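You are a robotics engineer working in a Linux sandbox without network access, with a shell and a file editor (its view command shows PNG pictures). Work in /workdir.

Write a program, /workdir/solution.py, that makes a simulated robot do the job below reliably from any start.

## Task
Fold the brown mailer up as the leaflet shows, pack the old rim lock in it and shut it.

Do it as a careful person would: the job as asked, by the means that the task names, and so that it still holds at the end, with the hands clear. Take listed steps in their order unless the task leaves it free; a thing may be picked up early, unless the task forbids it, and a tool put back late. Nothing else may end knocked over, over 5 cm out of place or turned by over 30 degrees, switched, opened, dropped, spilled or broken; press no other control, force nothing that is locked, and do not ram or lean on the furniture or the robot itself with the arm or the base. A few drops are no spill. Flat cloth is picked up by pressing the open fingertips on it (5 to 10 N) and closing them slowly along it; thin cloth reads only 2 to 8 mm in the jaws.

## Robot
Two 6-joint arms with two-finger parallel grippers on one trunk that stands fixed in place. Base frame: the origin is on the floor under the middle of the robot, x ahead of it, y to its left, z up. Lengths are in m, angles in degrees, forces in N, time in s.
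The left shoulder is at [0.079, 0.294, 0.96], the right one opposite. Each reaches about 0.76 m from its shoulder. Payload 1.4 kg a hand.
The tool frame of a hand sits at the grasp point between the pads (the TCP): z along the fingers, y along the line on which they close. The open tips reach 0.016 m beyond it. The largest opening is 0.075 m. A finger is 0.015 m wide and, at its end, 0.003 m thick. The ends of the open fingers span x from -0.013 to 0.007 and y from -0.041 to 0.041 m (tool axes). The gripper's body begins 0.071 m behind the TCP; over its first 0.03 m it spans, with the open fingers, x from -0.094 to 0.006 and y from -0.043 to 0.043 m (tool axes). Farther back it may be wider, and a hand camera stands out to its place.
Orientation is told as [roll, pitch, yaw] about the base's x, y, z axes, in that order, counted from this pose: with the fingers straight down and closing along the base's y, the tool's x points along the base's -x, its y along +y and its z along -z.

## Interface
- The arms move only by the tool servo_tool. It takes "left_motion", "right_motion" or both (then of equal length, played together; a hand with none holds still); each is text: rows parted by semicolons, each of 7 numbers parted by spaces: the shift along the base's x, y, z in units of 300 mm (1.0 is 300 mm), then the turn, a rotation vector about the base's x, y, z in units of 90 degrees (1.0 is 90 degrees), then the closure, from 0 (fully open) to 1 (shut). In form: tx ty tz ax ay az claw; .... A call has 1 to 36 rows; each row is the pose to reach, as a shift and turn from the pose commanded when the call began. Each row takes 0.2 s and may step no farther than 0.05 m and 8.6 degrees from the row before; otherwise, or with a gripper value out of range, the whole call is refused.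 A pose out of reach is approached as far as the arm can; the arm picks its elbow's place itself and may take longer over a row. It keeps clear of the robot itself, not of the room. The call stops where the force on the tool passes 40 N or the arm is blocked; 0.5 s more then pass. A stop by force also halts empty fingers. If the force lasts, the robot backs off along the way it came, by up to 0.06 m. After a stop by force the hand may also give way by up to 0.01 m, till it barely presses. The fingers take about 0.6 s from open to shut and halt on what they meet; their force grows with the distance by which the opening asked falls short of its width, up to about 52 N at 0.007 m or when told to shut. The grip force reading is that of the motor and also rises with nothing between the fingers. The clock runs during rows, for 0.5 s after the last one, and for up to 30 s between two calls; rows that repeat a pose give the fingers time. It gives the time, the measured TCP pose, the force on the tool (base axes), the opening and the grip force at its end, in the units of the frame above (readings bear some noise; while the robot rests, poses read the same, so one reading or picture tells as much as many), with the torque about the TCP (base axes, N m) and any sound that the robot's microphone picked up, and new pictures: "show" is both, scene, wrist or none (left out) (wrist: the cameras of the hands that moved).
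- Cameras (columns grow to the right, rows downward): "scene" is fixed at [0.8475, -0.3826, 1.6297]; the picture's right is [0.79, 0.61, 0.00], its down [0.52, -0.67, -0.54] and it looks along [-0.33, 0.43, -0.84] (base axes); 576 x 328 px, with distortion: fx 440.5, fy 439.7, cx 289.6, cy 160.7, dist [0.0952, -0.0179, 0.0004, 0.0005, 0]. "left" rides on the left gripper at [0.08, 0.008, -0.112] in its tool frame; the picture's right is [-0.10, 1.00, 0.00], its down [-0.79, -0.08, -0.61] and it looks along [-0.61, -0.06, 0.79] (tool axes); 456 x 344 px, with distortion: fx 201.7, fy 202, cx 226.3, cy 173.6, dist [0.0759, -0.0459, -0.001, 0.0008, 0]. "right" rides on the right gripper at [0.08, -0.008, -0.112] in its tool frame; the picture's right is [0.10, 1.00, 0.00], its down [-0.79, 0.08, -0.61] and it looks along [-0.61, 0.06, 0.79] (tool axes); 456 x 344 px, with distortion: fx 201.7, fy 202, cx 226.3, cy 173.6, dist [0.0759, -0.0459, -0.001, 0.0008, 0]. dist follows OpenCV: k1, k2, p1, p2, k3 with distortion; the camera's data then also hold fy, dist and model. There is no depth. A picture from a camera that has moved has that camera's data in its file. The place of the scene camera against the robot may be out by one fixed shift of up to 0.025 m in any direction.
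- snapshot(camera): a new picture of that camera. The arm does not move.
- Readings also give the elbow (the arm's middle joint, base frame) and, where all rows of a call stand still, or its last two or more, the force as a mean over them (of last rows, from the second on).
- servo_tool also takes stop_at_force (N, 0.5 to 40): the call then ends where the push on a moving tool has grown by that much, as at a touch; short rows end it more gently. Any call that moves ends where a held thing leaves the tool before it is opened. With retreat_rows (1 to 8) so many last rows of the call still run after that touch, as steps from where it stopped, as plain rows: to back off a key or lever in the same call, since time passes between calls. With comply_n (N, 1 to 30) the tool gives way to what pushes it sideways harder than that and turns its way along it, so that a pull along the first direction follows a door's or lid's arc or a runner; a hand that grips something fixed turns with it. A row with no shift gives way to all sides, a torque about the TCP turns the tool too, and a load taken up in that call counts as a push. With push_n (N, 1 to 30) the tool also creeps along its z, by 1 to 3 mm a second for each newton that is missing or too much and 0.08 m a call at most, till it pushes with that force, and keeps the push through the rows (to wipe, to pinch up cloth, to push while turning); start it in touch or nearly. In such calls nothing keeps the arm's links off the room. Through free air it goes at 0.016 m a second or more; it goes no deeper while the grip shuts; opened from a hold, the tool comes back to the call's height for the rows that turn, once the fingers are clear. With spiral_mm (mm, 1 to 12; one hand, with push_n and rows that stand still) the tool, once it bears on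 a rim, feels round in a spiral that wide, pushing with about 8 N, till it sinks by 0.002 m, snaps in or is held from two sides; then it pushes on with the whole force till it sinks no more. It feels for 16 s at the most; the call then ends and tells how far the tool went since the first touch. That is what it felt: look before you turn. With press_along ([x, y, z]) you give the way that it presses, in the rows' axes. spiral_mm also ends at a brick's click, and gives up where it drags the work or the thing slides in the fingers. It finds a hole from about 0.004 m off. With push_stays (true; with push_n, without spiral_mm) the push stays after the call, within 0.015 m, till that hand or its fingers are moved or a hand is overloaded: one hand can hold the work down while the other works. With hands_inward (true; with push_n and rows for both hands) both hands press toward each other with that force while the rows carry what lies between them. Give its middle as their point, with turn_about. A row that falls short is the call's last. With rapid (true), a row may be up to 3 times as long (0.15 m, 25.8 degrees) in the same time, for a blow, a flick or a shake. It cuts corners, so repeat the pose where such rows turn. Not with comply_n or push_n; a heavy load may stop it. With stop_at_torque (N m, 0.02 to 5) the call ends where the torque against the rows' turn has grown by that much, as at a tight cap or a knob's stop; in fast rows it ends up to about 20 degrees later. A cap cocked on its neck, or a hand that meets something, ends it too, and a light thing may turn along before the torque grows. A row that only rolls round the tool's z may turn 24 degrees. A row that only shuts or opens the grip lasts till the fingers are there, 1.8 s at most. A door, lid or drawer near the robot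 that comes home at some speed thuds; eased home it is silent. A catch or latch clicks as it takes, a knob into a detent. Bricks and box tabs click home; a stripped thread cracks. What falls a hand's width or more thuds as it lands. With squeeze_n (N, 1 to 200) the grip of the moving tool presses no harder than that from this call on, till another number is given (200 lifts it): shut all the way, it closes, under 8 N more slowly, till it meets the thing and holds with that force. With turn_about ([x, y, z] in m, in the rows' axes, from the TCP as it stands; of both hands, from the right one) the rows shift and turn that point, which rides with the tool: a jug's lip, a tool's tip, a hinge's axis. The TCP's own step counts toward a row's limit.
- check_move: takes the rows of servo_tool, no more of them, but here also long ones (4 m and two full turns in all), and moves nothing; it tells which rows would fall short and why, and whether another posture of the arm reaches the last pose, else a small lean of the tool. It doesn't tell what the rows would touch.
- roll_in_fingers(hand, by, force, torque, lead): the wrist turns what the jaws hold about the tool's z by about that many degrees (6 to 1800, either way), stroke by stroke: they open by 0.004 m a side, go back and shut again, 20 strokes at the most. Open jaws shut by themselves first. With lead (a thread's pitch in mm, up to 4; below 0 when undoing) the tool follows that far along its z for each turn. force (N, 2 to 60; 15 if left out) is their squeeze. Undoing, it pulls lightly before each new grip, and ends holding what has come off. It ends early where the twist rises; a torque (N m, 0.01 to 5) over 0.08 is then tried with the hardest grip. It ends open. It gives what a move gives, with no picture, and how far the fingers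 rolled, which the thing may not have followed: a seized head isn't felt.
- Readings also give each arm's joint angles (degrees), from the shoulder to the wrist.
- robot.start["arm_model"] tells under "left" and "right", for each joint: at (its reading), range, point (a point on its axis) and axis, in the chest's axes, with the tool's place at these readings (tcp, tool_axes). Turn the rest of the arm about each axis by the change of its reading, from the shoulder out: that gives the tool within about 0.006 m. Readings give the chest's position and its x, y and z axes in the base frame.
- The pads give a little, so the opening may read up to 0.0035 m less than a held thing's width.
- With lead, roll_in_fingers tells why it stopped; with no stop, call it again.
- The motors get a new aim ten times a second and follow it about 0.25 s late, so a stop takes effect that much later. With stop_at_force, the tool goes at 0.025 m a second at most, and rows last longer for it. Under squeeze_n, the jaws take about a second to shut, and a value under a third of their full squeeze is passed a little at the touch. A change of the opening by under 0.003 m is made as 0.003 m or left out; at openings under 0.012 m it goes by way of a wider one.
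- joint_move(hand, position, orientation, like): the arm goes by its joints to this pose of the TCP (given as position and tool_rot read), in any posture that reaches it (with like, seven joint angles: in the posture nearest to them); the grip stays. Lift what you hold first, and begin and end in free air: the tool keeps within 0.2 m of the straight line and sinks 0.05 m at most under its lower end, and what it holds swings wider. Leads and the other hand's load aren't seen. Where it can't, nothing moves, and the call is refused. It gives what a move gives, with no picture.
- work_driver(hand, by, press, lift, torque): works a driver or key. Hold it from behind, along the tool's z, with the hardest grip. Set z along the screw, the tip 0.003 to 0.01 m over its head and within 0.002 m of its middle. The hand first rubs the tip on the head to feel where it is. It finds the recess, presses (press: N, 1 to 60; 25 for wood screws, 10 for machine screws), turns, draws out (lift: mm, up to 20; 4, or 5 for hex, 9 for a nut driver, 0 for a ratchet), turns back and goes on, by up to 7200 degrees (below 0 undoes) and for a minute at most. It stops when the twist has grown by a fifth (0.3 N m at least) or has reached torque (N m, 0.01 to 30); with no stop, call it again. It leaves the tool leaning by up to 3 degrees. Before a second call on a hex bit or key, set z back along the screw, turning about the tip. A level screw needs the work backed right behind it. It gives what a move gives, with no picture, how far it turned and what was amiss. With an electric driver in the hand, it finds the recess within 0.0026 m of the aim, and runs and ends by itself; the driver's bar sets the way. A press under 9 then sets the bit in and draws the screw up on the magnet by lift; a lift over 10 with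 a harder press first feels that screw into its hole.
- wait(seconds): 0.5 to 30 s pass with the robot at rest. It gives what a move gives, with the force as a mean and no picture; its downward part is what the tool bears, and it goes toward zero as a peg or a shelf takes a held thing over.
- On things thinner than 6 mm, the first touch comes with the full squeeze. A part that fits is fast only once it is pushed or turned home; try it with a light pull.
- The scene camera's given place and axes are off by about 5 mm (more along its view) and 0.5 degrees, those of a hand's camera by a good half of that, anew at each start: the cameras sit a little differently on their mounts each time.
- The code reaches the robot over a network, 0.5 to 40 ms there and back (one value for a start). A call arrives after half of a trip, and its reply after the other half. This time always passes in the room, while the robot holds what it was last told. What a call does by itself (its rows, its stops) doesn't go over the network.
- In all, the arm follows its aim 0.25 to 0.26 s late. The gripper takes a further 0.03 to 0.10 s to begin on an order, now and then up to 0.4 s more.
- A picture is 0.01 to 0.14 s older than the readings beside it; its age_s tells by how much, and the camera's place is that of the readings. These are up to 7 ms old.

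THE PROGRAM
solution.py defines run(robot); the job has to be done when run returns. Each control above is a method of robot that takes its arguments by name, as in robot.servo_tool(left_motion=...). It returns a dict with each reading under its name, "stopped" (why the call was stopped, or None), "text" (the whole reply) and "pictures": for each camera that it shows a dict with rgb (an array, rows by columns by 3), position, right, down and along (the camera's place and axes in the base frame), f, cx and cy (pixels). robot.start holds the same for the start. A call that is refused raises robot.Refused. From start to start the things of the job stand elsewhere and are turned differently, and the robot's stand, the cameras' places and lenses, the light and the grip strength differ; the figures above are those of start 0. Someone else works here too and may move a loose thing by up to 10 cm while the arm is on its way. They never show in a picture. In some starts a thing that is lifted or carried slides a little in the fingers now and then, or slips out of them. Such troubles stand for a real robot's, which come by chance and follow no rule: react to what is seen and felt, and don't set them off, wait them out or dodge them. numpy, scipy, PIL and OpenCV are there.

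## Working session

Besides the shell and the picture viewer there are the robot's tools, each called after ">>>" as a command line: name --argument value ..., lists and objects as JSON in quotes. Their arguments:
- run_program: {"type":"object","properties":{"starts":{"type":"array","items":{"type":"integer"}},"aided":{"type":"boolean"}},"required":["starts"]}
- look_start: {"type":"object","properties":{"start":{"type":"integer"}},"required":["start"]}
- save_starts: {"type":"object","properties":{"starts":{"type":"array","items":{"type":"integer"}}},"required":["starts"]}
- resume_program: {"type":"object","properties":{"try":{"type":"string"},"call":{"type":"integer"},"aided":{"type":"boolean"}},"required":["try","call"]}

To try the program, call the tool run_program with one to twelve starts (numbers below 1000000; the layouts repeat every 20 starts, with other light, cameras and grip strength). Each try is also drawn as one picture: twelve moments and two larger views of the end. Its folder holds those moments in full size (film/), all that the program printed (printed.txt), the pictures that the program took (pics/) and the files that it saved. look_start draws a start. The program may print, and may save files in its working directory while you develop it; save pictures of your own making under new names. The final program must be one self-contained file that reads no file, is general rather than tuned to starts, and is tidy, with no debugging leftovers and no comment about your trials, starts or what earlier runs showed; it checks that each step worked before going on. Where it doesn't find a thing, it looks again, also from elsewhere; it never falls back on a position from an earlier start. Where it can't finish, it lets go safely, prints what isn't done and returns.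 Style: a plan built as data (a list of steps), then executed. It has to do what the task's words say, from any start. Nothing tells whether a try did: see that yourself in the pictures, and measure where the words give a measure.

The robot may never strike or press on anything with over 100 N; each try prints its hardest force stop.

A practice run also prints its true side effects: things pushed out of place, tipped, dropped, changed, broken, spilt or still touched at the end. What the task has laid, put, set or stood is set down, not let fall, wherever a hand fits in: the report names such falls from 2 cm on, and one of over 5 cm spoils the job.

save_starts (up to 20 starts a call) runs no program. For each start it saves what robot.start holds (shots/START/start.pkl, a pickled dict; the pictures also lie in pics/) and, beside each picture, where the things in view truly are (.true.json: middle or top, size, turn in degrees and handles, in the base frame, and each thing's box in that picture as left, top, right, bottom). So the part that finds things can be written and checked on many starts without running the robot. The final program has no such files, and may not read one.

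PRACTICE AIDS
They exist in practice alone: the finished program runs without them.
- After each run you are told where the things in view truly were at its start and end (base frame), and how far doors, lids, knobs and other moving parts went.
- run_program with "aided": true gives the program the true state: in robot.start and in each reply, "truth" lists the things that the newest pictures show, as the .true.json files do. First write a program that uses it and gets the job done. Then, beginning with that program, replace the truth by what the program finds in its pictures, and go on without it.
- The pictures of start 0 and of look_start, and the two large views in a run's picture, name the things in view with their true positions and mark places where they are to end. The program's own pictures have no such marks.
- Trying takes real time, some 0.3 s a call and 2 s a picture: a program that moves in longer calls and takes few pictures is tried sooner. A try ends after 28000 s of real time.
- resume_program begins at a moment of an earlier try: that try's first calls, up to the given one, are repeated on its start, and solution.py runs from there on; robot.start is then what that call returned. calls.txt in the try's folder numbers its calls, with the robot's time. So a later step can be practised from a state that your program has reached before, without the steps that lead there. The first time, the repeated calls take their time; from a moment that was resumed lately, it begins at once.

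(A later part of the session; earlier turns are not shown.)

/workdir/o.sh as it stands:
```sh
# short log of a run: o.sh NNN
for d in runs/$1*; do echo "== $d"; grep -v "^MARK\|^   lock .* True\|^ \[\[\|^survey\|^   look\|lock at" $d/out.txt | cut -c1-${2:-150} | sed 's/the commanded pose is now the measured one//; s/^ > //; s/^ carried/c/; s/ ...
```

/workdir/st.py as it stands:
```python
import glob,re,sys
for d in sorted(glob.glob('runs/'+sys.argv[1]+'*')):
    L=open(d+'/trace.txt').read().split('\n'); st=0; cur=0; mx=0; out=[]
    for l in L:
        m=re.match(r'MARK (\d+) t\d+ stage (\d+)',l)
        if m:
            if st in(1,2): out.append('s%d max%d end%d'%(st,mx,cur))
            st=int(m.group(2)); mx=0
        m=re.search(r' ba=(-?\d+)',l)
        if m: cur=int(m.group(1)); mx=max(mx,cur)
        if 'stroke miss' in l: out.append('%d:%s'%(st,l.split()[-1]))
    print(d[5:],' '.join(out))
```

>>> run_program --starts '[400,401,403,405,408,410,415,418]' --aided true

```text
start 400: the program ran to its end; ended at 1119 s after 765 calls; force stops 0; side effects: none; picture: runs/108_start400/film.png
truly, at the start (base frame, m): brown mailer middle [0.443, 0.029, 0.741], turned -53.0 degrees; old rim lock middle [0.684, -0.074, 0.75], turned -79.0 degrees; brown mailer inside top [0.447, 0.031, 0.743], turned -53.0 degrees; brown mailer left inner wall middle [0.344, 0.162, 0.741], turned to 0.0 degrees (shut 90.0, open 0.0); brown mailer left wall top middle [0.359, 0.141, 0.741], turned to -0.0 degrees (shut 90.0, open 0.0); brown mailer left outer wall middle [0.376, 0.119, 0.741], turned to -0.0 degrees (shut 90.0, open 0.0); brown mailer left back ear middle [0.437, 0.157, 0.741], turned to 0.0 degrees (shut 90.0, open 0.0); brown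 mailer left front ear middle [0.322, 0.07, 0.741], turned to -0.0 degrees (shut 90.0, open 0.0); brown mailer front wall middle [0.385, -0.015, 0.741], turned to 0.0 degrees (shut 90.0, open 0.0); brown mailer right front ear middle [0.449, -0.099, 0.741], turned to -0.0 degrees (shut 90.0, open 0.0); brown mailer left lid wing middle [0.504, 0.192, 0.741], turned to 0.0 degrees (shut 90.0, open 0.0); brown mailer back wall middle [0.502, 0.073, 0.741], turned to -0.0 degrees (shut 90.0, open 0.0); brown mailer right outer wall middle [0.511, -0.061, 0.741], turned to -0.0 degrees (shut 90.0, open 0.0); brown mailer lid middle [0.56, 0.116, 0.741], turned to -0.0 degrees (shut 90.0, open 0.0); brown mailer right wall top middle [0.527, -0.083, 0.741], turned to 0.0 degrees (shut 90.0, open 0.0); brown mailer right inner wall middle [0.543, -0.104, 0.741], turned to 0.0 degrees (shut 90.0, open 0.0)
truly, at the end (base frame, m): brown mailer middle [0.385, 0.116, 0.741], turned -137.0 degrees; brown mailer inside top [0.388, 0.113, 0.743], turned -137.0 degrees; brown mailer lid middle [0.386, 0.116, 0.787], turned to 91.5 degrees (shut 90.0, open 0.0); brown mailer right wall top middle [0.323, 0.057, 0.789], turned to 93.5 degrees (shut 90.0, open 0.0); brown mailer front wall middle [0.351, 0.152, 0.765], turned to 89.2 degrees (shut 90.0, open 0.0); brown mailer tuck flap middle [0.353, 0.15, 0.764], turned to 87.9 degrees (shut 90.0, open 0.0); brown mailer right lid wing middle [0.329, 0.062, 0.77], turned to 88.6 degrees (shut 90.0, open 0.0); brown mailer right inner wall middle [0.326, 0.06, 0.766], turned to 85.6 degrees (shut 90.0, open 0.0); brown mailer right outer wall middle [0.321, 0.055, 0.766], turned to 89.4 degrees (shut 90.0, open 0.0); brown mailer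 left wall top middle [0.447, 0.174, 0.789], turned to 93.0 degrees (shut 90.0, open 0.0); brown mailer back wall middle [0.419, 0.08, 0.766], turned to 91.3 degrees (shut 90.0, open 0.0); brown mailer left inner wall middle [0.444, 0.172, 0.766], turned to 86.2 degrees (shut 90.0, open 0.0); brown mailer left outer wall middle [0.45, 0.177, 0.766], turned to 89.4 degrees (shut 90.0, open 0.0)
truly, parts that move: brown mailer left inner wall turns from 90 (shut) to 0 (open) degrees: 0 at the start, 0 to 112.1 on the way, 86.2 at the end; brown mailer left wall top turns from 90 (shut) to 0 (open) degrees: -0 at the start, -0 to 94.9 on the way, 93 at the end; brown mailer left outer wall turns from 90 (shut) to 0 (open) degrees: -0 at the start, -0 to 90.1 on the way, 89.4 at the end; brown mailer left back ear turns from 90 (shut) to 0 (open) degrees: 0 at the start, -78.8 to 153.2 on the way, 89.4 at the end; brown mailer left front ear turns from 90 (shut) to 0 (open) degrees: -0 at the start, -0 to 156.1 on the way, 89.4 at the end; brown mailer front wall turns from 90 (shut) to 0 (open) degrees: 0 at the start, -0.2 to 114.3 on the way, 89.2 at the end; brown mailer right front ear turns from 90 (shut) to 0 (open) degrees: -0 at the start, -0 to 159.3 on the way, 89.4 at the end; brown mailer left lid wing turns from 90 (shut) to 0 (open) degrees: 0 at the start, -1.5 to 161.2 on the way, 95.5 at the end
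pack the lock: stopped in row 5 (left hand): the held thing left the tool; the commanded pose is now the measured one

start 401: the program ran to its end; ended at 1309 s after 917 calls; force stops 0; side effects: none; picture: runs/108_start401/film.png
truly, at the start (base frame, m): brown mailer middle [0.336, 0.317, 0.741], turned -9.0 degrees; old rim lock middle [0.599, 0.351, 0.75], turned -3.0 degrees; brown mailer inside top [0.336, 0.321, 0.743], turned -9.0 degrees; brown mailer back wall middle [0.347, 0.39, 0.741], turned to -0.0 degrees (shut 90.0, open 0.0); brown mailer left back ear middle [0.242, 0.405, 0.741], turned to 0.0 degrees (shut 90.0, open 0.0); brown mailer left outer wall middle [0.225, 0.334, 0.741], turned to -0.0 degrees (shut 90.0, open 0.0); brown mailer front wall middle [0.325, 0.245, 0.741], turned to 0.0 degrees (shut 90.0, open 0.0); brown mailer lid middle [0.358, 0.461, 0.741], turned to -0.0 degrees (shut 90.0, open 0.0); brown mailer right back ear middle [0.451, 0.373, 0.741], turned to 0.0 degrees (shut 90.0, open 0.0); brown mailer left wall top middle [0.198, 0.338, 0.741], turned to -0.0 degrees (shut 90.0, open 0.0); brown mailer right outer wall middle [0.447, 0.301, 0.741], turned to -0.0 degrees (shut 90.0, open 0.0); brown mailer left front ear middle [0.22, 0.262, 0.741], turned to -0.0 degrees (shut 90.0, open 0.0); brown mailer left lid wing middle [0.265, 0.476, 0.741], turned to 0.0 degrees (shut 90.0, open 0.0); brown mailer left inner wall middle [0.171, 0.342, 0.741], turned to 0.0 degrees (shut 90.0, open 0.0); brown mailer right wall top middle [0.474, 0.297, 0.741], turned to 0.0 degrees (shut 90.0, open 0.0); brown mailer right lid wing middle [0.451, 0.448, 0.741], turned to 0.0 degrees (shut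 90.0, open 0.0)
truly, at the end (base frame, m): brown mailer middle [0.34, 0.259, 0.741], turned 93.0 degrees; old rim lock middle [0.346, 0.25, 0.753], turned -85.0 degrees; brown mailer inside top [0.336, 0.259, 0.743], turned 93.0 degrees; brown mailer tuck flap middle [0.277, 0.256, 0.905], turned to 0.3 degrees (shut 90.0, open 0.0); brown mailer lid middle [0.285, 0.256, 0.837], turned to -8.2 degrees (shut 90.0, open 0.0); brown mailer left lid wing middle [0.305, 0.18, 0.84], turned to 90.0 degrees (shut 90.0, open 0.0); brown mailer right lid wing middle [0.298, 0.335, 0.84], turned to 87.2 degrees (shut 90.0, open 0.0); brown mailer left wall top middle [0.344, 0.174, 0.789], turned to 94.0 degrees (shut 90.0, open 0.0); brown mailer back wall middle [0.291, 0.257, 0.766], turned to 91.0 degrees (shut 90.0, open 0.0); brown mailer right wall top middle [0.336, 0.344, 0.789], turned to 93.8 degrees (shut 90.0, open 0.0); brown mailer left inner wall middle [0.344, 0.177, 0.766], turned to 85.1 degrees (shut 90.0, open 0.0); brown mailer left outer wall middle [0.344, 0.17, 0.766], turned to 89.4 degrees (shut 90.0, open 0.0); brown mailer right inner wall middle [0.336, 0.34, 0.766], turned to 85.4 degrees (shut 90.0, open 0.0); brown mailer front wall middle [0.389, 0.261, 0.765], turned to 89.5 degrees (shut 90.0, open 0.0); brown mailer right outer wall middle [0.336, 0.347, 0.766], turned to 89.4 degrees (shut 90.0, open 0.0)
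truly, parts that move: brown mailer back wall turns from 90 (shut) to 0 (open) degrees: -0 at the start, -0 to 160.4 on the way, 91 at the end; brown mailer left back ear turns from 90 (shut) to 0 (open) degrees: 0 at the start, -77.8 to 149.9 on the way, 89.4 at the end; brown mailer left outer wall turns from 90 (shut) to 0 (open) degrees: -0 at the start, -0 to 90 on the way, 89.4 at the end; brown mailer front wall turns from 90 (shut) to 0 (open) degrees: 0 at the start, 0 to 110.7 on the way, 89.5 at the end; brown mailer lid turns from 90 (shut) to 0 (open) degrees: -0 at the start, -44.8 to 5.3 on the way, -8.2 at the end; brown mailer right back ear turns from 90 (shut) to 0 (open) degrees: 0 at the start, -77.8 to 155.6 on the way, 89.4 at the end; brown mailer left wall top turns from 90 (shut) to 0 (open) degrees: -0 at the start, -1 to 98.3 on the way, 94 at the end; brown mailer right outer wall turns from 90 (shut) to 0 (open) degrees: -0 at the start, -1.4 to 90.5 on the way, 89.4 at the end
raise the front wall: stopped in row 1 (right hand): the arm was blocked (hand on something outside); the commanded pose is now the measured one
raise the back wall: the lock may be in the way

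start 403: the program ran to its end; ended at 1037 s after 663 calls; force stops 0; side effects: none; picture: runs/108_start403/film.png
truly, at the start (base frame, m): brown mailer middle [0.392, -0.008, 0.741], turned -16.0 degrees; old rim lock middle [0.588, -0.172, 0.75], turned 35.0 degrees; brown mailer inside top [0.393, -0.004, 0.743], turned -16.0 degrees; brown mailer left back ear middle [0.31, 0.09, 0.741], turned to 0.0 degrees (shut 90.0, open 0.0); brown mailer left lid wing middle [0.341, 0.159, 0.741], turned to 0.0 degrees (shut 90.0, open 0.0); brown mailer left outer wall middle [0.284, 0.023, 0.741], turned to -0.0 degrees (shut 90.0, open 0.0); brown mailer left wall top middle [0.258, 0.03, 0.741], turned to -0.0 degrees (shut 90.0, open 0.0); brown mailer back wall middle [0.412, 0.063, 0.741], turned to -0.0 degrees (shut 90.0, open 0.0); brown mailer left inner wall middle [0.232, 0.037, 0.741], turned to 0.0 degrees (shut 90.0, open 0.0); brown mailer lid middle [0.432, 0.132, 0.741], turned to -0.0 degrees (shut 90.0, open 0.0); brown mailer tuck flap middle [0.45, 0.198, 0.741], turned to -0.0 degrees (shut 90.0, open 0.0); brown mailer left front ear middle [0.271, -0.048, 0.741], turned to -0.0 degrees (shut 90.0, open 0.0); brown mailer front wall middle [0.373, -0.078, 0.741], turned to 0.0 degrees (shut 90.0, open 0.0); brown mailer right lid wing middle [0.522, 0.108, 0.741], turned to 0.0 degrees (shut 90.0, open 0.0); brown mailer right back ear middle [0.514, 0.033, 0.741], turned to 0.0 degrees (shut 90.0, open 0.0); brown mailer right outer wall middle [0.501, -0.038, 0.741], turned to -0.0 degrees (shut 90.0, open 0.0)
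truly, at the end (base frame, m): brown mailer middle [0.392, 0.108, 0.741], turned 58.0 degrees; brown mailer inside top [0.389, 0.11, 0.743], turned 58.0 degrees; brown mailer right wall top middle [0.438, 0.18, 0.79], turned to 86.8 degrees (shut 90.0, open 0.0); brown mailer right lid wing middle [0.433, 0.173, 0.77], turned to 89.6 degrees (shut 90.0, open 0.0); brown mailer right inner wall middle [0.436, 0.177, 0.767], turned to 92.4 degrees (shut 90.0, open 0.0); brown mailer right outer wall middle [0.44, 0.183, 0.766], turned to 89.4 degrees (shut 90.0, open 0.0); brown mailer lid middle [0.392, 0.108, 0.787], turned to 91.4 degrees (shut 90.0, open 0.0); brown mailer back wall middle [0.351, 0.134, 0.766], turned to 91.5 degrees (shut 90.0, open 0.0); brown mailer left wall top middle [0.347, 0.036, 0.789], turned to 91.7 degrees (shut 90.0, open 0.0); brown mailer tuck flap middle [0.432, 0.083, 0.764], turned to 88.1 degrees (shut 90.0, open 0.0); brown mailer front wall middle [0.435, 0.081, 0.765], turned to 89.1 degrees (shut 90.0, open 0.0); brown mailer left outer wall middle [0.345, 0.033, 0.766], turned to 89.4 degrees (shut 90.0, open 0.0); brown mailer left inner wall middle [0.349, 0.039, 0.766], turned to 87.4 degrees (shut 90.0, open 0.0); mailer leaflet middle [0.633, 0.319, 0.873], turned -43.0 degrees
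truly, parts that move: brown mailer left back ear turns from 90 (shut) to 0 (open) degrees: 0 at the start, -71.3 to 150.5 on the way, 89.4 at the end; brown mailer left lid wing turns from 90 (shut) to 0 (open) degrees: 0 at the start, -2.9 to 148.1 on the way, 88.6 at the end; brown mailer left outer wall turns from 90 (shut) to 0 (open) degrees: -0 at the start, -0 to 90.5 on the way, 89.4 at the end; brown mailer left wall top turns from 90 (shut) to 0 (open) degrees: -0 at the start, -0 to 96.2 on the way, 91.7 at the end; brown mailer back wall turns from 90 (shut) to 0 (open) degrees: -0 at the start, -0 to 158.4 on the way, 91.5 at the end; brown mailer left inner wall turns from 90 (shut) to 0 (open) degrees: 0 at the start, 0 to 111.8 on the way, 87.4 at the end; brown mailer lid turns from 90 (shut) to 0 (open) degrees: -0 at the start, -38.5 to 91.4 on the way, 91.4 at the end; brown mailer tuck flap turns from 90 (shut) to 0 (open) degrees: -0 at the start, -0 to 119.5 on the way, 88.1 at the end

start 405: the program ran to its end; ended at 1017 s after 685 calls; force stops 0; side effects: none; picture: runs/108_start405/film.png
truly, at the start (base frame, m): brown mailer middle [0.281, 0.072, 0.741], turned -9.0 degrees; old rim lock middle [0.527, -0.156, 0.75], turned -155.0 degrees; brown mailer inside top [0.281, 0.076, 0.743], turned -9.0 degrees; brown mailer back wall middle [0.292, 0.145, 0.741], turned to -0.0 degrees (shut 90.0, open 0.0); brown mailer lid middle [0.303, 0.216, 0.741], turned to -0.0 degrees (shut 90.0, open 0.0); brown mailer right back ear middle [0.397, 0.127, 0.741], turned to 0.0 degrees (shut 90.0, open 0.0); brown mailer right lid wing middle [0.396, 0.203, 0.741], turned to 0.0 degrees (shut 90.0, open 0.0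); brown mailer right outer wall middle [0.392, 0.055, 0.741], turned to -0.0 degrees (shut 90.0, open 0.0); brown mailer left back ear middle [0.187, 0.159, 0.741], turned to 0.0 degrees (shut 90.0, open 0.0); brown mailer left lid wing middle [0.21, 0.231, 0.741], turned to 0.0 degrees (shut 90.0, open 0.0); brown mailer front wall middle [0.27, 0.0, 0.741], turned to 0.0 degrees (shut 90.0, open 0.0); brown mailer left outer wall middle [0.17, 0.089, 0.741], turned to -0.0 degrees (shut 90.0, open 0.0); brown mailer right wall top middle [0.419, 0.051, 0.741], turned to 0.0 degrees (shut 90.0, open 0.0); brown mailer tuck flap middle [0.313, 0.283, 0.741], turned to -0.0 degrees (shut 90.0, open 0.0); brown mailer right front ear middle [0.375, -0.015, 0.741], turned to -0.0 degrees (shut 90.0, open 0.0); brown mailer right inner wall middle [0.445, 0.047, 0.741], turned to 0.0 degrees (shut 90.0, open 0.0)
truly, at the end (base frame, m): brown mailer middle [0.336, 0.051, 0.741], turned -115.0 degrees; brown mailer inside top [0.34, 0.049, 0.743], turned -115.0 degrees; brown mailer lid middle [0.337, 0.05, 0.787], turned to 91.5 degrees (shut 90.0, open 0.0); brown mailer left wall top middle [0.373, 0.128, 0.79], turned to 88.1 degrees (shut 90.0, open 0.0); brown mailer right wall top middle [0.3, -0.027, 0.789], turned to 93.8 degrees (shut 90.0, open 0.0); brown mailer front wall middle [0.291, 0.072, 0.765], turned to 89.2 degrees (shut 90.0, open 0.0); brown mailer tuck flap middle [0.294, 0.07, 0.764], turned to 87.9 degrees (shut 90.0, open 0.0); brown mailer left inner wall middle [0.371, 0.124, 0.766], turned to 91.0 degrees (shut 90.0, open 0.0); brown mailer right lid wing middle [0.304, -0.02, 0.77], turned to 88.6 degrees (shut 90.0, open 0.0); brown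 mailer back wall middle [0.381, 0.03, 0.766], turned to 91.3 degrees (shut 90.0, open 0.0); brown mailer left outer wall middle [0.374, 0.131, 0.766], turned to 89.4 degrees (shut 90.0, open 0.0); brown mailer right inner wall middle [0.302, -0.023, 0.766], turned to 85.4 degrees (shut 90.0, open 0.0); brown mailer right outer wall middle [0.299, -0.03, 0.766], turned to 89.4 degrees (shut 90.0, open 0.0); mailer leaflet middle [0.611, 0.327, 0.873], turned -45.0 degrees
truly, parts that move: brown mailer back wall turns from 90 (shut) to 0 (open) degrees: -0 at the start, -0 to 160.5 on the way, 91.3 at the end; brown mailer lid turns from 90 (shut) to 0 (open) degrees: -0 at the start, -43.2 to 91.5 on the way, 91.5 at the end; brown mailer right back ear turns from 90 (shut) to 0 (open) degrees: 0 at the start, -78 to 149.5 on the way, 89.4 at the end; brown mailer right lid wing turns from 90 (shut) to 0 (open) degrees: 0 at the start, -2.7 to 145 on the way, 88.6 at the end; brown mailer right outer wall turns from 90 (shut) to 0 (open) degrees: -0 at the start, -0 to 90.5 on the way, 89.4 at the end; brown mailer left back ear turns from 90 (shut) to 0 (open) degrees: 0 at the start, -78 to 165.2 on the way, 89.4 at the end; brown mailer left lid wing turns from 90 (shut) to 0 (open) degrees: 0 at the start, -0.8 to 149.5 on the way, 88.6 at the end; brown mailer front wall turns from 90 (shut) to 0 (open) degrees: 0 at the start, 0 to 113.9 on the way, 89.2 at the end

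start 408: the program ran to its end; ended at 1112 s after 752 calls; force stops 0; side effects: none; picture: runs/108_start408/film.png
truly, at the start (base frame, m): brown mailer middle [0.247, 0.28, 0.741], turned -25.0 degrees; old rim lock middle [0.545, 0.376, 0.75], turned -109.0 degrees; brown mailer inside top [0.248, 0.284, 0.743], turned -25.0 degrees; brown mailer lid middle [0.309, 0.412, 0.741], turned to -0.0 degrees (shut 90.0, open 0.0); brown mailer back wall middle [0.278, 0.347, 0.741], turned to -0.0 degrees (shut 90.0, open 0.0); brown mailer left lid wing middle [0.224, 0.453, 0.741], turned to 0.0 degrees (shut 90.0, open 0.0); brown mailer tuck flap middle [0.338, 0.473, 0.741], turned to -0.0 degrees (shut 90.0, open 0.0); brown mailer right lid wing middle [0.394, 0.373, 0.741], turned to 0.0 degrees (shut 90.0, open 0.0); brown mailer left back ear middle [0.182, 0.391, 0.741], turned to 0.0 degrees (shut 90.0, open 0.0); brown mailer right back ear middle [0.373, 0.3, 0.741], turned to 0.0 degrees (shut 90.0, open 0.0); brown mailer left outer wall middle [0.145, 0.328, 0.741], turned to -0.0 degrees (shut 90.0, open 0.0); brown mailer right outer wall middle [0.349, 0.232, 0.741], turned to -0.0 degrees (shut 90.0, open 0.0); brown mailer right front ear middle [0.312, 0.17, 0.741], turned to -0.0 degrees (shut 90.0, open 0.0); brown mailer left wall top middle [0.12, 0.34, 0.741], turned to -0.0 degrees (shut 90.0, open 0.0); brown mailer right wall top middle [0.373, 0.221, 0.741], turned to 0.0 degrees (shut 90.0, open 0.0); brown mailer front wall middle [0.216, 0.214, 0.741], turned to 0.0 degrees (shut 90.0, open 0.0)
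truly, at the end (base frame, m): brown mailer inside top [0.337, 0.275, 0.743], turned -3.0 degrees; brown mailer left wall top middle [0.252, 0.276, 0.789], turned to 93.8 degrees (shut 90.0, open 0.0); brown mailer lid middle [0.337, 0.271, 0.787], turned to 91.5 degrees (shut 90.0, open 0.0); brown mailer back wall middle [0.34, 0.32, 0.766], turned to 91.3 degrees (shut 90.0, open 0.0); brown mailer left lid wing middle [0.26, 0.276, 0.77], turned to 88.6 degrees (shut 90.0, open 0.0); brown mailer left inner wall middle [0.256, 0.276, 0.766], turned to 85.3 degrees (shut 90.0, open 0.0); brown mailer left outer wall middle [0.249, 0.276, 0.766], turned to 89.4 degrees (shut 90.0, open 0.0); brown mailer right wall top middle [0.422, 0.266, 0.789], turned to 94.0 degrees (shut 90.0, open 0.0); brown mailer front wall middle [0.334, 0.221, 0.765], turned to 89.2 degrees (shut 90.0, open 0.0); brown mailer right inner wall middle [0.418, 0.266, 0.766], turned to 85.1 degrees (shut 90.0, open 0.0); brown mailer right outer wall middle [0.425, 0.266, 0.766], turned to 89.4 degrees (shut 90.0, open 0.0); mailer leaflet middle [0.389, 0.668, 0.873], turned -18.0 degrees
truly, parts that move: brown mailer lid turns from 90 (shut) to 0 (open) degrees: -0 at the start, -43.4 to 91.5 on the way, 91.5 at the end; brown mailer back wall turns from 90 (shut) to 0 (open) degrees: -0 at the start, -0 to 160.6 on the way, 91.3 at the end; brown mailer left lid wing turns from 90 (shut) to 0 (open) degrees: 0 at the start, -2.6 to 150.3 on the way, 88.6 at the end; brown mailer tuck flap turns from 90 (shut) to 0 (open) degrees: -0 at the start, -0.9 to 114.9 on the way, 87.9 at the end; brown mailer right lid wing turns from 90 (shut) to 0 (open) degrees: 0 at the start, -0.1 to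 150.9 on the way, 89.1 at the end; brown mailer left back ear turns from 90 (shut) to 0 (open) degrees: 0 at the start, -78.4 to 147 on the way, 89.4 at the end; brown mailer right back ear turns from 90 (shut) to 0 (open) degrees: 0 at the start, -78.4 to 151.7 on the way, 89.4 at the end; brown mailer left outer wall turns from 90 (shut) to 0 (open) degrees: -0 at the start, -6.9 to 90.5 on the way, 89.4 at the end
fold the left back ear in: the card did not give way

start 410: the program ran to its end; ended at 1117 s after 703 calls; force stops 0; side effects: none; picture: runs/108_start410/film.png
truly, at the start (base frame, m): brown mailer middle [0.361, 0.056, 0.741], turned -31.0 degrees; old rim lock middle [0.535, -0.128, 0.75], turned 63.0 degrees; brown mailer inside top [0.363, 0.059, 0.743], turned -31.0 degrees; brown mailer left outer wall middle [0.265, 0.113, 0.741], turned to -0.0 degrees (shut 90.0, open 0.0); brown mailer left back ear middle [0.307, 0.172, 0.741], turned to 0.0 degrees (shut 90.0, open 0.0); brown mailer left wall top middle [0.241, 0.127, 0.741], turned to -0.0 degrees (shut 90.0, open 0.0); brown mailer back wall middle [0.399, 0.119, 0.741], turned to -0.0 degrees (shut 90.0, open 0.0); brown mailer left inner wall middle [0.218, 0.141, 0.741], turned to 0.0 degrees (shut 90.0, open 0.0); brown mailer left front ear middle [0.233, 0.048, 0.741], turned to -0.0 degrees (shut 90.0, open 0.0); brown mailer right front ear middle [0.416, -0.06, 0.741], turned to -0.0 degrees (shut 90.0, open 0.0); brown mailer left lid wing middle [0.355, 0.23, 0.741], turned to 0.0 degrees (shut 90.0, open 0.0); brown mailer front wall middle [0.324, -0.007, 0.741], turned to 0.0 degrees (shut 90.0, open 0.0); brown mailer lid middle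 [0.436, 0.181, 0.741], turned to -0.0 degrees (shut 90.0, open 0.0); brown mailer right back ear middle [0.489, 0.064, 0.741], turned to 0.0 degrees (shut 90.0, open 0.0); brown mailer right outer wall middle [0.458, -0.002, 0.741], turned to -0.0 degrees (shut 90.0, open 0.0); brown mailer right wall top middle [0.482, -0.016, 0.741], turned to 0.0 degrees (shut 90.0, open 0.0)
truly, at the end (base frame, m): brown mailer middle [0.453, 0.054, 0.741], turned 132.0 degrees; brown mailer inside top [0.45, 0.051, 0.743], turned 132.0 degrees; brown mailer right wall top middle [0.397, 0.117, 0.789], turned to 92.1 degrees (shut 90.0, open 0.0); brown mailer lid middle [0.453, 0.053, 0.787], turned to 91.4 degrees (shut 90.0, open 0.0); brown mailer right lid wing middle [0.402, 0.111, 0.77], turned to 89.3 degrees (shut 90.0, open 0.0); brown mailer right inner wall middle [0.399, 0.114, 0.766], turned to 87.0 degrees (shut 90.0, open 0.0); brown mailer right outer wall middle [0.394, 0.12, 0.766], turned to 89.4 degrees (shut 90.0, open 0.0); brown mailer front wall middle [0.491, 0.087, 0.765], turned to 89.1 degrees (shut 90.0, open 0.0); brown mailer tuck flap middle [0.488, 0.085, 0.764], turned to 88.1 degrees (shut 90.0, open 0.0); brown mailer back wall middle [0.417, 0.021, 0.766], turned to 91.4 degrees (shut 90.0, open 0.0); brown mailer left wall top middle [0.51, -0.01, 0.789], turned to 89.1 degrees (shut 90.0, open 0.0); brown mailer left inner wall middle [0.508, -0.007, 0.766], turned to 90.0 degrees (shut 90.0, open 0.0); brown mailer left outer wall middle [0.512, -0.012, 0.766], turned to 89.4 degrees (shut 90.0, open 0.0); mailer leaflet middle [0.513, 0.375, 0.873], turned -41.0 degrees
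truly, parts that move: brown mailer left outer wall turns from 90 (shut) to 0 (open) degrees: -0 at the start, -0.1 to 90 on the way, 89.4 at the end; brown mailer left back ear turns from 90 (shut) to 0 (open) degrees: 0 at the start, -77.1 to 166.6 on the way, 89.4 at the end; brown mailer left wall top turns from 90 (shut) to 0 (open) degrees: -0 at the start, -4.9 to 98.3 on the way, 89.1 at the end; brown mailer back wall turns from 90 (shut) to 0 (open) degrees: -0 at the start, -0 to 160.2 on the way, 91.4 at the end; brown mailer left inner wall turns from 90 (shut) to 0 (open) degrees: 0 at the start, -0.3 to 110.7 on the way, 90 at the end; brown mailer left front ear turns from 90 (shut) to 0 (open) degrees: -0 at the start, -0 to 151.7 on the way, 89.4 at the end; brown mailer right front ear turns from 90 (shut) to 0 (open) degrees: -0 at the start, -0 to 156.7 on the way, 89.4 at the end; brown mailer left lid wing turns from 90 (shut) to 0 (open) degrees: 0 at the start, -1.5 to 149.4 on the way, 88.6 at the end

start 415: the program ran to its end; ended at 1035 s after 690 calls; force stops 0; side effects: none; picture: runs/108_start415/film.png
truly, at the start (base frame, m): brown mailer middle [0.252, 0.246, 0.741], turned -14.0 degrees; old rim lock middle [0.59, 0.274, 0.75], turned -154.0 degrees; brown mailer inside top [0.253, 0.25, 0.743], turned -14.0 degrees; brown mailer lid middle [0.288, 0.387, 0.741], turned to -0.0 degrees (shut 90.0, open 0.0); brown mailer tuck flap middle [0.305, 0.453, 0.741], turned to -0.0 degrees (shut 90.0, open 0.0); brown mailer left lid wing middle [0.197, 0.411, 0.741], turned to 0.0 degrees (shut 90.0, open 0.0); brown mailer back wall middle [0.27, 0.317, 0.741], turned to -0.0 degrees (shut 90.0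, open 0.0); brown mailer right lid wing middle [0.379, 0.365, 0.741], turned to 0.0 degrees (shut 90.0, open 0.0); brown mailer right front ear middle [0.337, 0.15, 0.741], turned to -0.0 degrees (shut 90.0, open 0.0); brown mailer front wall middle [0.234, 0.175, 0.741], turned to 0.0 degrees (shut 90.0, open 0.0); brown mailer left back ear middle [0.167, 0.342, 0.741], turned to 0.0 degrees (shut 90.0, open 0.0); mailer leaflet middle [0.364, 0.633, 0.873], turned -19.0 degrees; brown mailer right back ear middle [0.373, 0.29, 0.741], turned to 0.0 degrees (shut 90.0, open 0.0); brown mailer right outer wall middle [0.361, 0.218, 0.741], turned to -0.0 degrees (shut 90.0, open 0.0); brown mailer left outer wall middle [0.143, 0.274, 0.741], turned to -0.0 degrees (shut 90.0, open 0.0); brown mailer right wall top middle [0.388, 0.212, 0.741], turned to 0.0 degrees (shut 90.0, open 0.0)
truly, at the end (base frame, m): brown mailer middle [0.326, 0.223, 0.741], turned 159.0 degrees; brown mailer inside top [0.324, 0.22, 0.743], turned 159.0 degrees; brown mailer right wall top middle [0.247, 0.254, 0.789], turned to 89.4 degrees (shut 90.0, open 0.0); brown mailer lid middle [0.326, 0.223, 0.787], turned to 91.3 degrees (shut 90.0, open 0.0); brown mailer right lid wing middle [0.255, 0.251, 0.77], turned to 92.6 degrees (shut 90.0, open 0.0); brown mailer right inner wall middle [0.25, 0.253, 0.766], turned to 89.8 degrees (shut 90.0, open 0.0); brown mailer right outer wall middle [0.243, 0.255, 0.766], turned to 89.4 degrees (shut 90.0, open 0.0); brown mailer front wall middle [0.344, 0.27, 0.765], turned to 89.1 degrees (shut 90.0, open 0.0); brown mailer tuck flap middle [0.343, 0.267, 0.764], turned to 88.1 degrees (shut 90.0, open 0.0); brown mailer back wall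 middle [0.308, 0.178, 0.766], turned to 91.5 degrees (shut 90.0, open 0.0); brown mailer left wall top middle [0.405, 0.192, 0.789], turned to 91.6 degrees (shut 90.0, open 0.0); brown mailer left lid wing middle [0.398, 0.195, 0.77], turned to 88.6 degrees (shut 90.0, open 0.0); brown mailer left inner wall middle [0.402, 0.194, 0.766], turned to 87.6 degrees (shut 90.0, open 0.0); brown mailer left outer wall middle [0.408, 0.191, 0.766], turned to 89.4 degrees (shut 90.0, open 0.0); mailer leaflet middle [0.364, 0.633, 0.873], turned -19.0 degrees
truly, parts that move: brown mailer lid turns from 90 (shut) to 0 (open) degrees: -0 at the start, -46 to 91.3 on the way, 91.3 at the end; brown mailer tuck flap turns from 90 (shut) to 0 (open) degrees: -0 at the start, -4.1 to 123.1 on the way, 88.1 at the end; brown mailer left lid wing turns from 90 (shut) to 0 (open) degrees: 0 at the start, -1.3 to 148.9 on the way, 88.6 at the end; brown mailer back wall turns from 90 (shut) to 0 (open) degrees: -0 at the start, -0 to 160.6 on the way, 91.5 at the end; brown mailer right lid wing turns from 90 (shut) to 0 (open) degrees: 0 at the start, 0 to 157.1 on the way, 92.6 at the end; brown mailer right front ear turns from 90 (shut) to 0 (open) degrees: -0 at the start, -0.2 to 153.1 on the way, 89.4 at the end; brown mailer front wall turns from 90 (shut) to 0 (open) degrees: 0 at the start, 0 to 131.1 on the way, 89.1 at the end; brown mailer left back ear turns from 90 (shut) to 0 (open) degrees: 0 at the start, -78.5 to 151.3 on the way, 89.4 at the end

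start 418: the program ran to its end; ended at 1056 s after 686 calls; force stops 0; side effects: none; picture: runs/108_start418/film.png
truly, at the start (base frame, m): brown mailer middle [0.322, 0.023, 0.741], turned -73.0 degrees; old rim lock middle [0.569, -0.189, 0.75], turned -48.0 degrees; brown mailer inside top [0.326, 0.024, 0.743], turned -73.0 degrees; brown mailer left front ear middle [0.221, 0.103, 0.741], turned to -0.0 degrees (shut 90.0, open 0.0); brown mailer front wall middle [0.252, 0.001, 0.741], turned to 0.0 degrees (shut 90.0, open 0.0); brown mailer left outer wall middle [0.288, 0.13, 0.741], turned to -0.0 degrees (shut 90.0, open 0.0); brown mailer left wall top middle [0.28, 0.156, 0.741], turned to -0.0 degrees (shut 90.0, open 0.0); brown mailer left inner wall middle [0.272, 0.182, 0.741], turned to 0.0 degrees (shut 90.0, open 0.0); brown mailer left back ear middle [0.359, 0.146, 0.741], turned to 0.0 degrees (shut 90.0, open 0.0); brown mailer back wall middle [0.392, 0.045, 0.741], turned to -0.0 degrees (shut 90.0, open 0.0); brown mailer right front ear middle [0.285, -0.1, 0.741], turned to -0.0 degrees (shut 90.0, open 0.0); brown mailer right outer wall middle [0.356, -0.084, 0.741], turned to -0.0 degrees (shut 90.0, open 0.0); brown mailer left lid wing middle [0.433, 0.157, 0.741], turned to 0.0 degrees (shut 90.0, open 0.0); brown mailer lid middle [0.461, 0.067, 0.741], turned to -0.0 degrees (shut 90.0, open 0.0); brown mailer right back ear middle [0.423, -0.056, 0.741], turned to 0.0 degrees (shut 90.0, open 0.0); brown mailer right wall top middle [0.364, -0.11, 0.741], turned to 0.0 degrees (shut 90.0, open 0.0)
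truly, at the end (base frame, m): brown mailer middle [0.401, 0.073, 0.741], turned 57.0 degrees; brown mailer inside top [0.398, 0.075, 0.743], turned 57.0 degrees; brown mailer right wall top middle [0.447, 0.145, 0.789], turned to 92.9 degrees (shut 90.0, open 0.0); brown mailer right lid wing middle [0.442, 0.138, 0.77], turned to 90.1 degrees (shut 90.0, open 0.0); brown mailer right outer wall middle [0.449, 0.148, 0.766], turned to 89.4 degrees (shut 90.0, open 0.0); brown mailer right inner wall middle [0.445, 0.142, 0.766], turned to 86.2 degrees (shut 90.0, open 0.0); brown mailer lid middle [0.401, 0.073, 0.787], turned to 91.4 degrees (shut 90.0, open 0.0); brown mailer back wall middle [0.36, 0.099, 0.766], turned to 91.4 degrees (shut 90.0, open 0.0); mailer leaflet middle [0.577, 0.292, 0.873], turned -42.0 degrees; brown mailer left wall top middle [0.355, 0.001, 0.789], turned to 89.3 degrees (shut 90.0, open 0.0); brown mailer tuck flap middle [0.441, 0.048, 0.764], turned to 88.0 degrees (shut 90.0, open 0.0); brown mailer front wall middle [0.443, 0.046, 0.765], turned to 89.1 degrees (shut 90.0, open 0.0); brown mailer left outer wall middle [0.354, -0.001, 0.766], turned to 89.4 degrees (shut 90.0, open 0.0); brown mailer left inner wall middle [0.357, 0.005, 0.766], turned to 89.8 degrees (shut 90.0, open 0.0)
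truly, parts that move: brown mailer left front ear turns from 90 (shut) to 0 (open) degrees: -0 at the start, -0 to 157.6 on the way, 89.4 at the end; brown mailer front wall turns from 90 (shut) to 0 (open) degrees: 0 at the start, 0 to 115.7 on the way, 89.1 at the end; brown mailer left outer wall turns from 90 (shut) to 0 (open) degrees: -0 at the start, -0 to 90.5 on the way, 89.4 at the end; brown mailer left wall top turns from 90 (shut) to 0 (open) degrees: -0 at the start, -1.1 to 93.5 on the way, 89.3 at the end; brown mailer left inner wall turns from 90 (shut) to 0 (open) degrees: 0 at the start, -1.1 to 111.9 on the way, 89.8 at the end; brown mailer left back ear turns from 90 (shut) to 0 (open) degrees: 0 at the start, -76.2 to 163.1 on the way, 89.4 at the end; brown mailer back wall turns from 90 (shut) to 0 (open) degrees: -0 at the start, -0 to 159.9 on the way, 91.4 at the end; brown mailer right front ear turns from 90 (shut) to 0 (open) degrees: -0 at the start, -0.2 to 156.3 on the way, 89.4 at the end
```

```bash
cd /workdir; cat > oo.sh <<'E'
bash o.sh $1 ${2:-80} | sed 's/c \(left\|right\)([^;]*to(/c(/g; s/ miss([^)]*)//g; s/seat ([^;]*; //g; s/[0-9]* click; //g; s/: \(l\|r\)[a-z]* m/ \1/g; s/left \(back\|front\|wall\|wing\)/L\1/g; s/right \(back\|front\|wall\|wing\)/R\1/g; s/ ear//g; s/ the l[a-z]*//g; s/[0-9]* stopped in row[^;]*; *the[^;]*; TROUBLE/TROUBLE/g'; python st.py $1 | sed 's/s[12] max0 end[0-9]* //g; s/ [0-9]*:[0-6]\b//g'
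E
bash oo.sh 108
```

```text
== runs/108_start400
c(443 28 -39); c(421 -41 -27); crease r23 23/21; front wall r22 23/21; lock 155 False cov0.55 (-1 5 0); c(452 127 15); back wall l25 12/12; Lfront r12 7/9; c(402 216 -89); Rback r25 5/0; Rfront r25 6/17; Lback l20 5/5; Lwall l25 1/13; Rwall r22 3/10; bring within reach r25 38/None; bring within reach r25 36/None; bring within reach r25 35/None; c(318 190 -104); pack l25 8/8; TROUBLE 559 stopped in row 5 (left hand): the held thing left the tool;  the comm; pack l17 8/8; Lwing l25 5/10; Rwing r23 5/5; c(385 114 -137); tuck flap r24 5/0; shut r24 5/None; press home l25 0/None; END t1119 real2015 [] ; 
== runs/108_start401
c(334 216 -8); crease r25 0/3; front wall r25 0/3; 79 stopped in row 1 (right hand): the arm was blocked (hand on something out; TROUBLE 79 stopped in row 1 (right hand): the arm was blocked (hand on something; front wall r25 2/3; lock 134 False cov0.67 (-7 -2 -1); TROUBLE 134 may be in the way; lock 146 False cov0.67 (-7 -2 -1); lock 146 False cov0.67 (-7 -2 -1); lock 171 False cov0.69 (-6 2 2); lock 178 False cov0.60 (-454 -152 -1); c(522 211 2); lock 197 False cov0.06 (-454 -152 -1); c(522 208 2); lock 216 False cov0.05 (-454 -152 -1); c(523 211 2); lock 235 False cov0.05 (-454 -152 -1); c(523 217 9); lock 254 False cov0.04 (-454 -152 -1); c(526 211 1); lock 273 False cov0.03 (-454 -152 -1); c(524 210 1); lock 292 False cov0.11 (-454 -152 -1); c(523 208 1); lock 311 False cov0.09 (-454 -152 -1); c(524 212 1); back wall l-1 18/36; lock 383 False cov0.00 (-454 -152 -1); c(452 230 -90); Rfront r25 0/9; Rback r25 5/0; Lfront l14 0/8; Lback l15 5/8; Rwall r25 2/10; Lwall l18 3/8; lock 614 False cov0.02 (-454 -152 -1); c(341 254 93); pack l25 9/8; Rwing l18 0/7; Lwing r17 4/11; Lwing r15 0/0; Lwing r15 1/0;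 Lwing r19 4/11; Lwing r15 0/0; END t1309 real2495 ['Lwing in', 'fold the tuck flap'] li-8 tu0; 
== runs/108_start403
c(363 -42 -30); c(350 -99 -46); crease r13 3/21; front wall r9 3/21; c(341 -21 -131); back wall r19 10/41; Lfront l24 4/20; c(439 -3 -92); Lback l25 5/4; Rfront r25 6/17; Rback r17 5/0; Lwall l25 0/13; Rwall r25 1/10; pack r10 9/8; c(449 102 89); Lwing r23 1/3; Rwing l21 1/1; c(387 103 57); tuck flap r25 1/0; shut r25 1/None; press home l25 0/None; END t1037 real1928 [] ; 
== runs/108_start405
c(305 -51 -9); crease r10 23/3; front wall r9 23/3; back wall l17 6/2; c(330 21 122); Lback r25 0/4; Lback r25 1/4; Lfront r25 3/4; c(410 69 273); Rback r25 5/0; Rfront r19 6/9; Rwall r24 4/10; Lwall l14 4/13; pack r25 1/0; Rwing r25 3/1; c(345 45 244); Lwing l25 3/9; tuck flap r11 4/0; shut r12 7/None; press home l25 0/None; END t1017 real1946 [] ; 
== runs/108_start408
c(258 279 -25); c(305 256 -26); c(331 204 -8); crease r25 0/3; front wall r25 2/3; c(386 212 9); back wall l9 18/0; c(362 258 -96); Lback l23 5/13; TROUBLE 295 the card did not give way; Lback l25 5/5; Rback r10 5/10; Lfront l9 7/5; c(406 252 -79); Rfront r25 1/0; Lwall l19 4/8; Rwall r10 2/10; c(341 250 86); pack l25 0/0; Lwing r25 0/8; Rwing l16 4/7; c(342 271 -6); tuck flap l25 0/0; shut l25 0/None; 723 stopped in row 1 (left hand): the held thing left the tool;  the commande; press home l25 8/None; END t1112 real2158 [] ; 
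== runs/108_start410
c(312 -58 -31); c(319 -29 -11); c(308 -59 -11); crease r17 23/3; c(308 -54 2); front wall r11 22/5; back wall l16 20/24; c(327 -24 121); Lback r25 0/4; Lfront r22 3/4; c(341 3 61); Rfront l25 3/0; Rback l23 2/0; c(409 10 -92); Lwall l18 4/13; Rwall r8 4/1; c(469 57 88); pack r25 4/4; Rwing l25 1/1; Lwing r18 1/3; c(468 55 132); tuck flap l25 5/0; shut l25 5/None; press home l25 0/None; END t1117 real2107 [] ; 
== runs/108_start415
c(327 170 -14); crease r25 0/3; front wall r25 0/3; front wall r25 2/3; c(319 204 -42); back wall l13 7/25; c(419 199 -86); Rfront r25 0/9; Rback r25 5/0; Lback l16 5/5; c(425 200 -83); Lfront l17 7/5; Rwall r22 0/10; Lwall l25 4/8; c(355 220 84); pack l25 5/4; Lwing r22 0/3; Rwing l20 1/1; c(333 219 159); tuck flap l25 4/0; shut l25 4/None; press home l25 0/None; END t1035 real1867 [] ; 
== runs/108_start418
c(322 22 -57); c(321 29 -40); c(320 -88 -39); crease r25 3/3; front wall r25 3/3; back wall l14 18/26; c(344 -26 119); Lback r25 0/4; Lfront r25 3/4; c(415 52 283); Rfront r25 0/9; Rback r25 5/0; c(401 -26 269); Rwall r17 1/10; Lwall l13 4/13; c(459 75 451); pack r25 4/4; Lwing r25 0/3; Rwing l20 0/1; c(403 70 418); tuck flap r25 1/0; shut r25 1/None; press home l25 0/None; END t1056 real1972 [] ; 
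108_start400 s1 max44 end12 s2 max14 end14
108_start401 1:8 s1 max36 end15
108_start403 s1 max41 end16
108_start405 s1 max34 end9 4:9
108_start408 s1 max35 end15 4:29
108_start410 1:10 s1 max34 end9 s2 max5 end5
108_start415 1:8 s1 max36 end15 2:11
108_start418 s1 max37 end16
```

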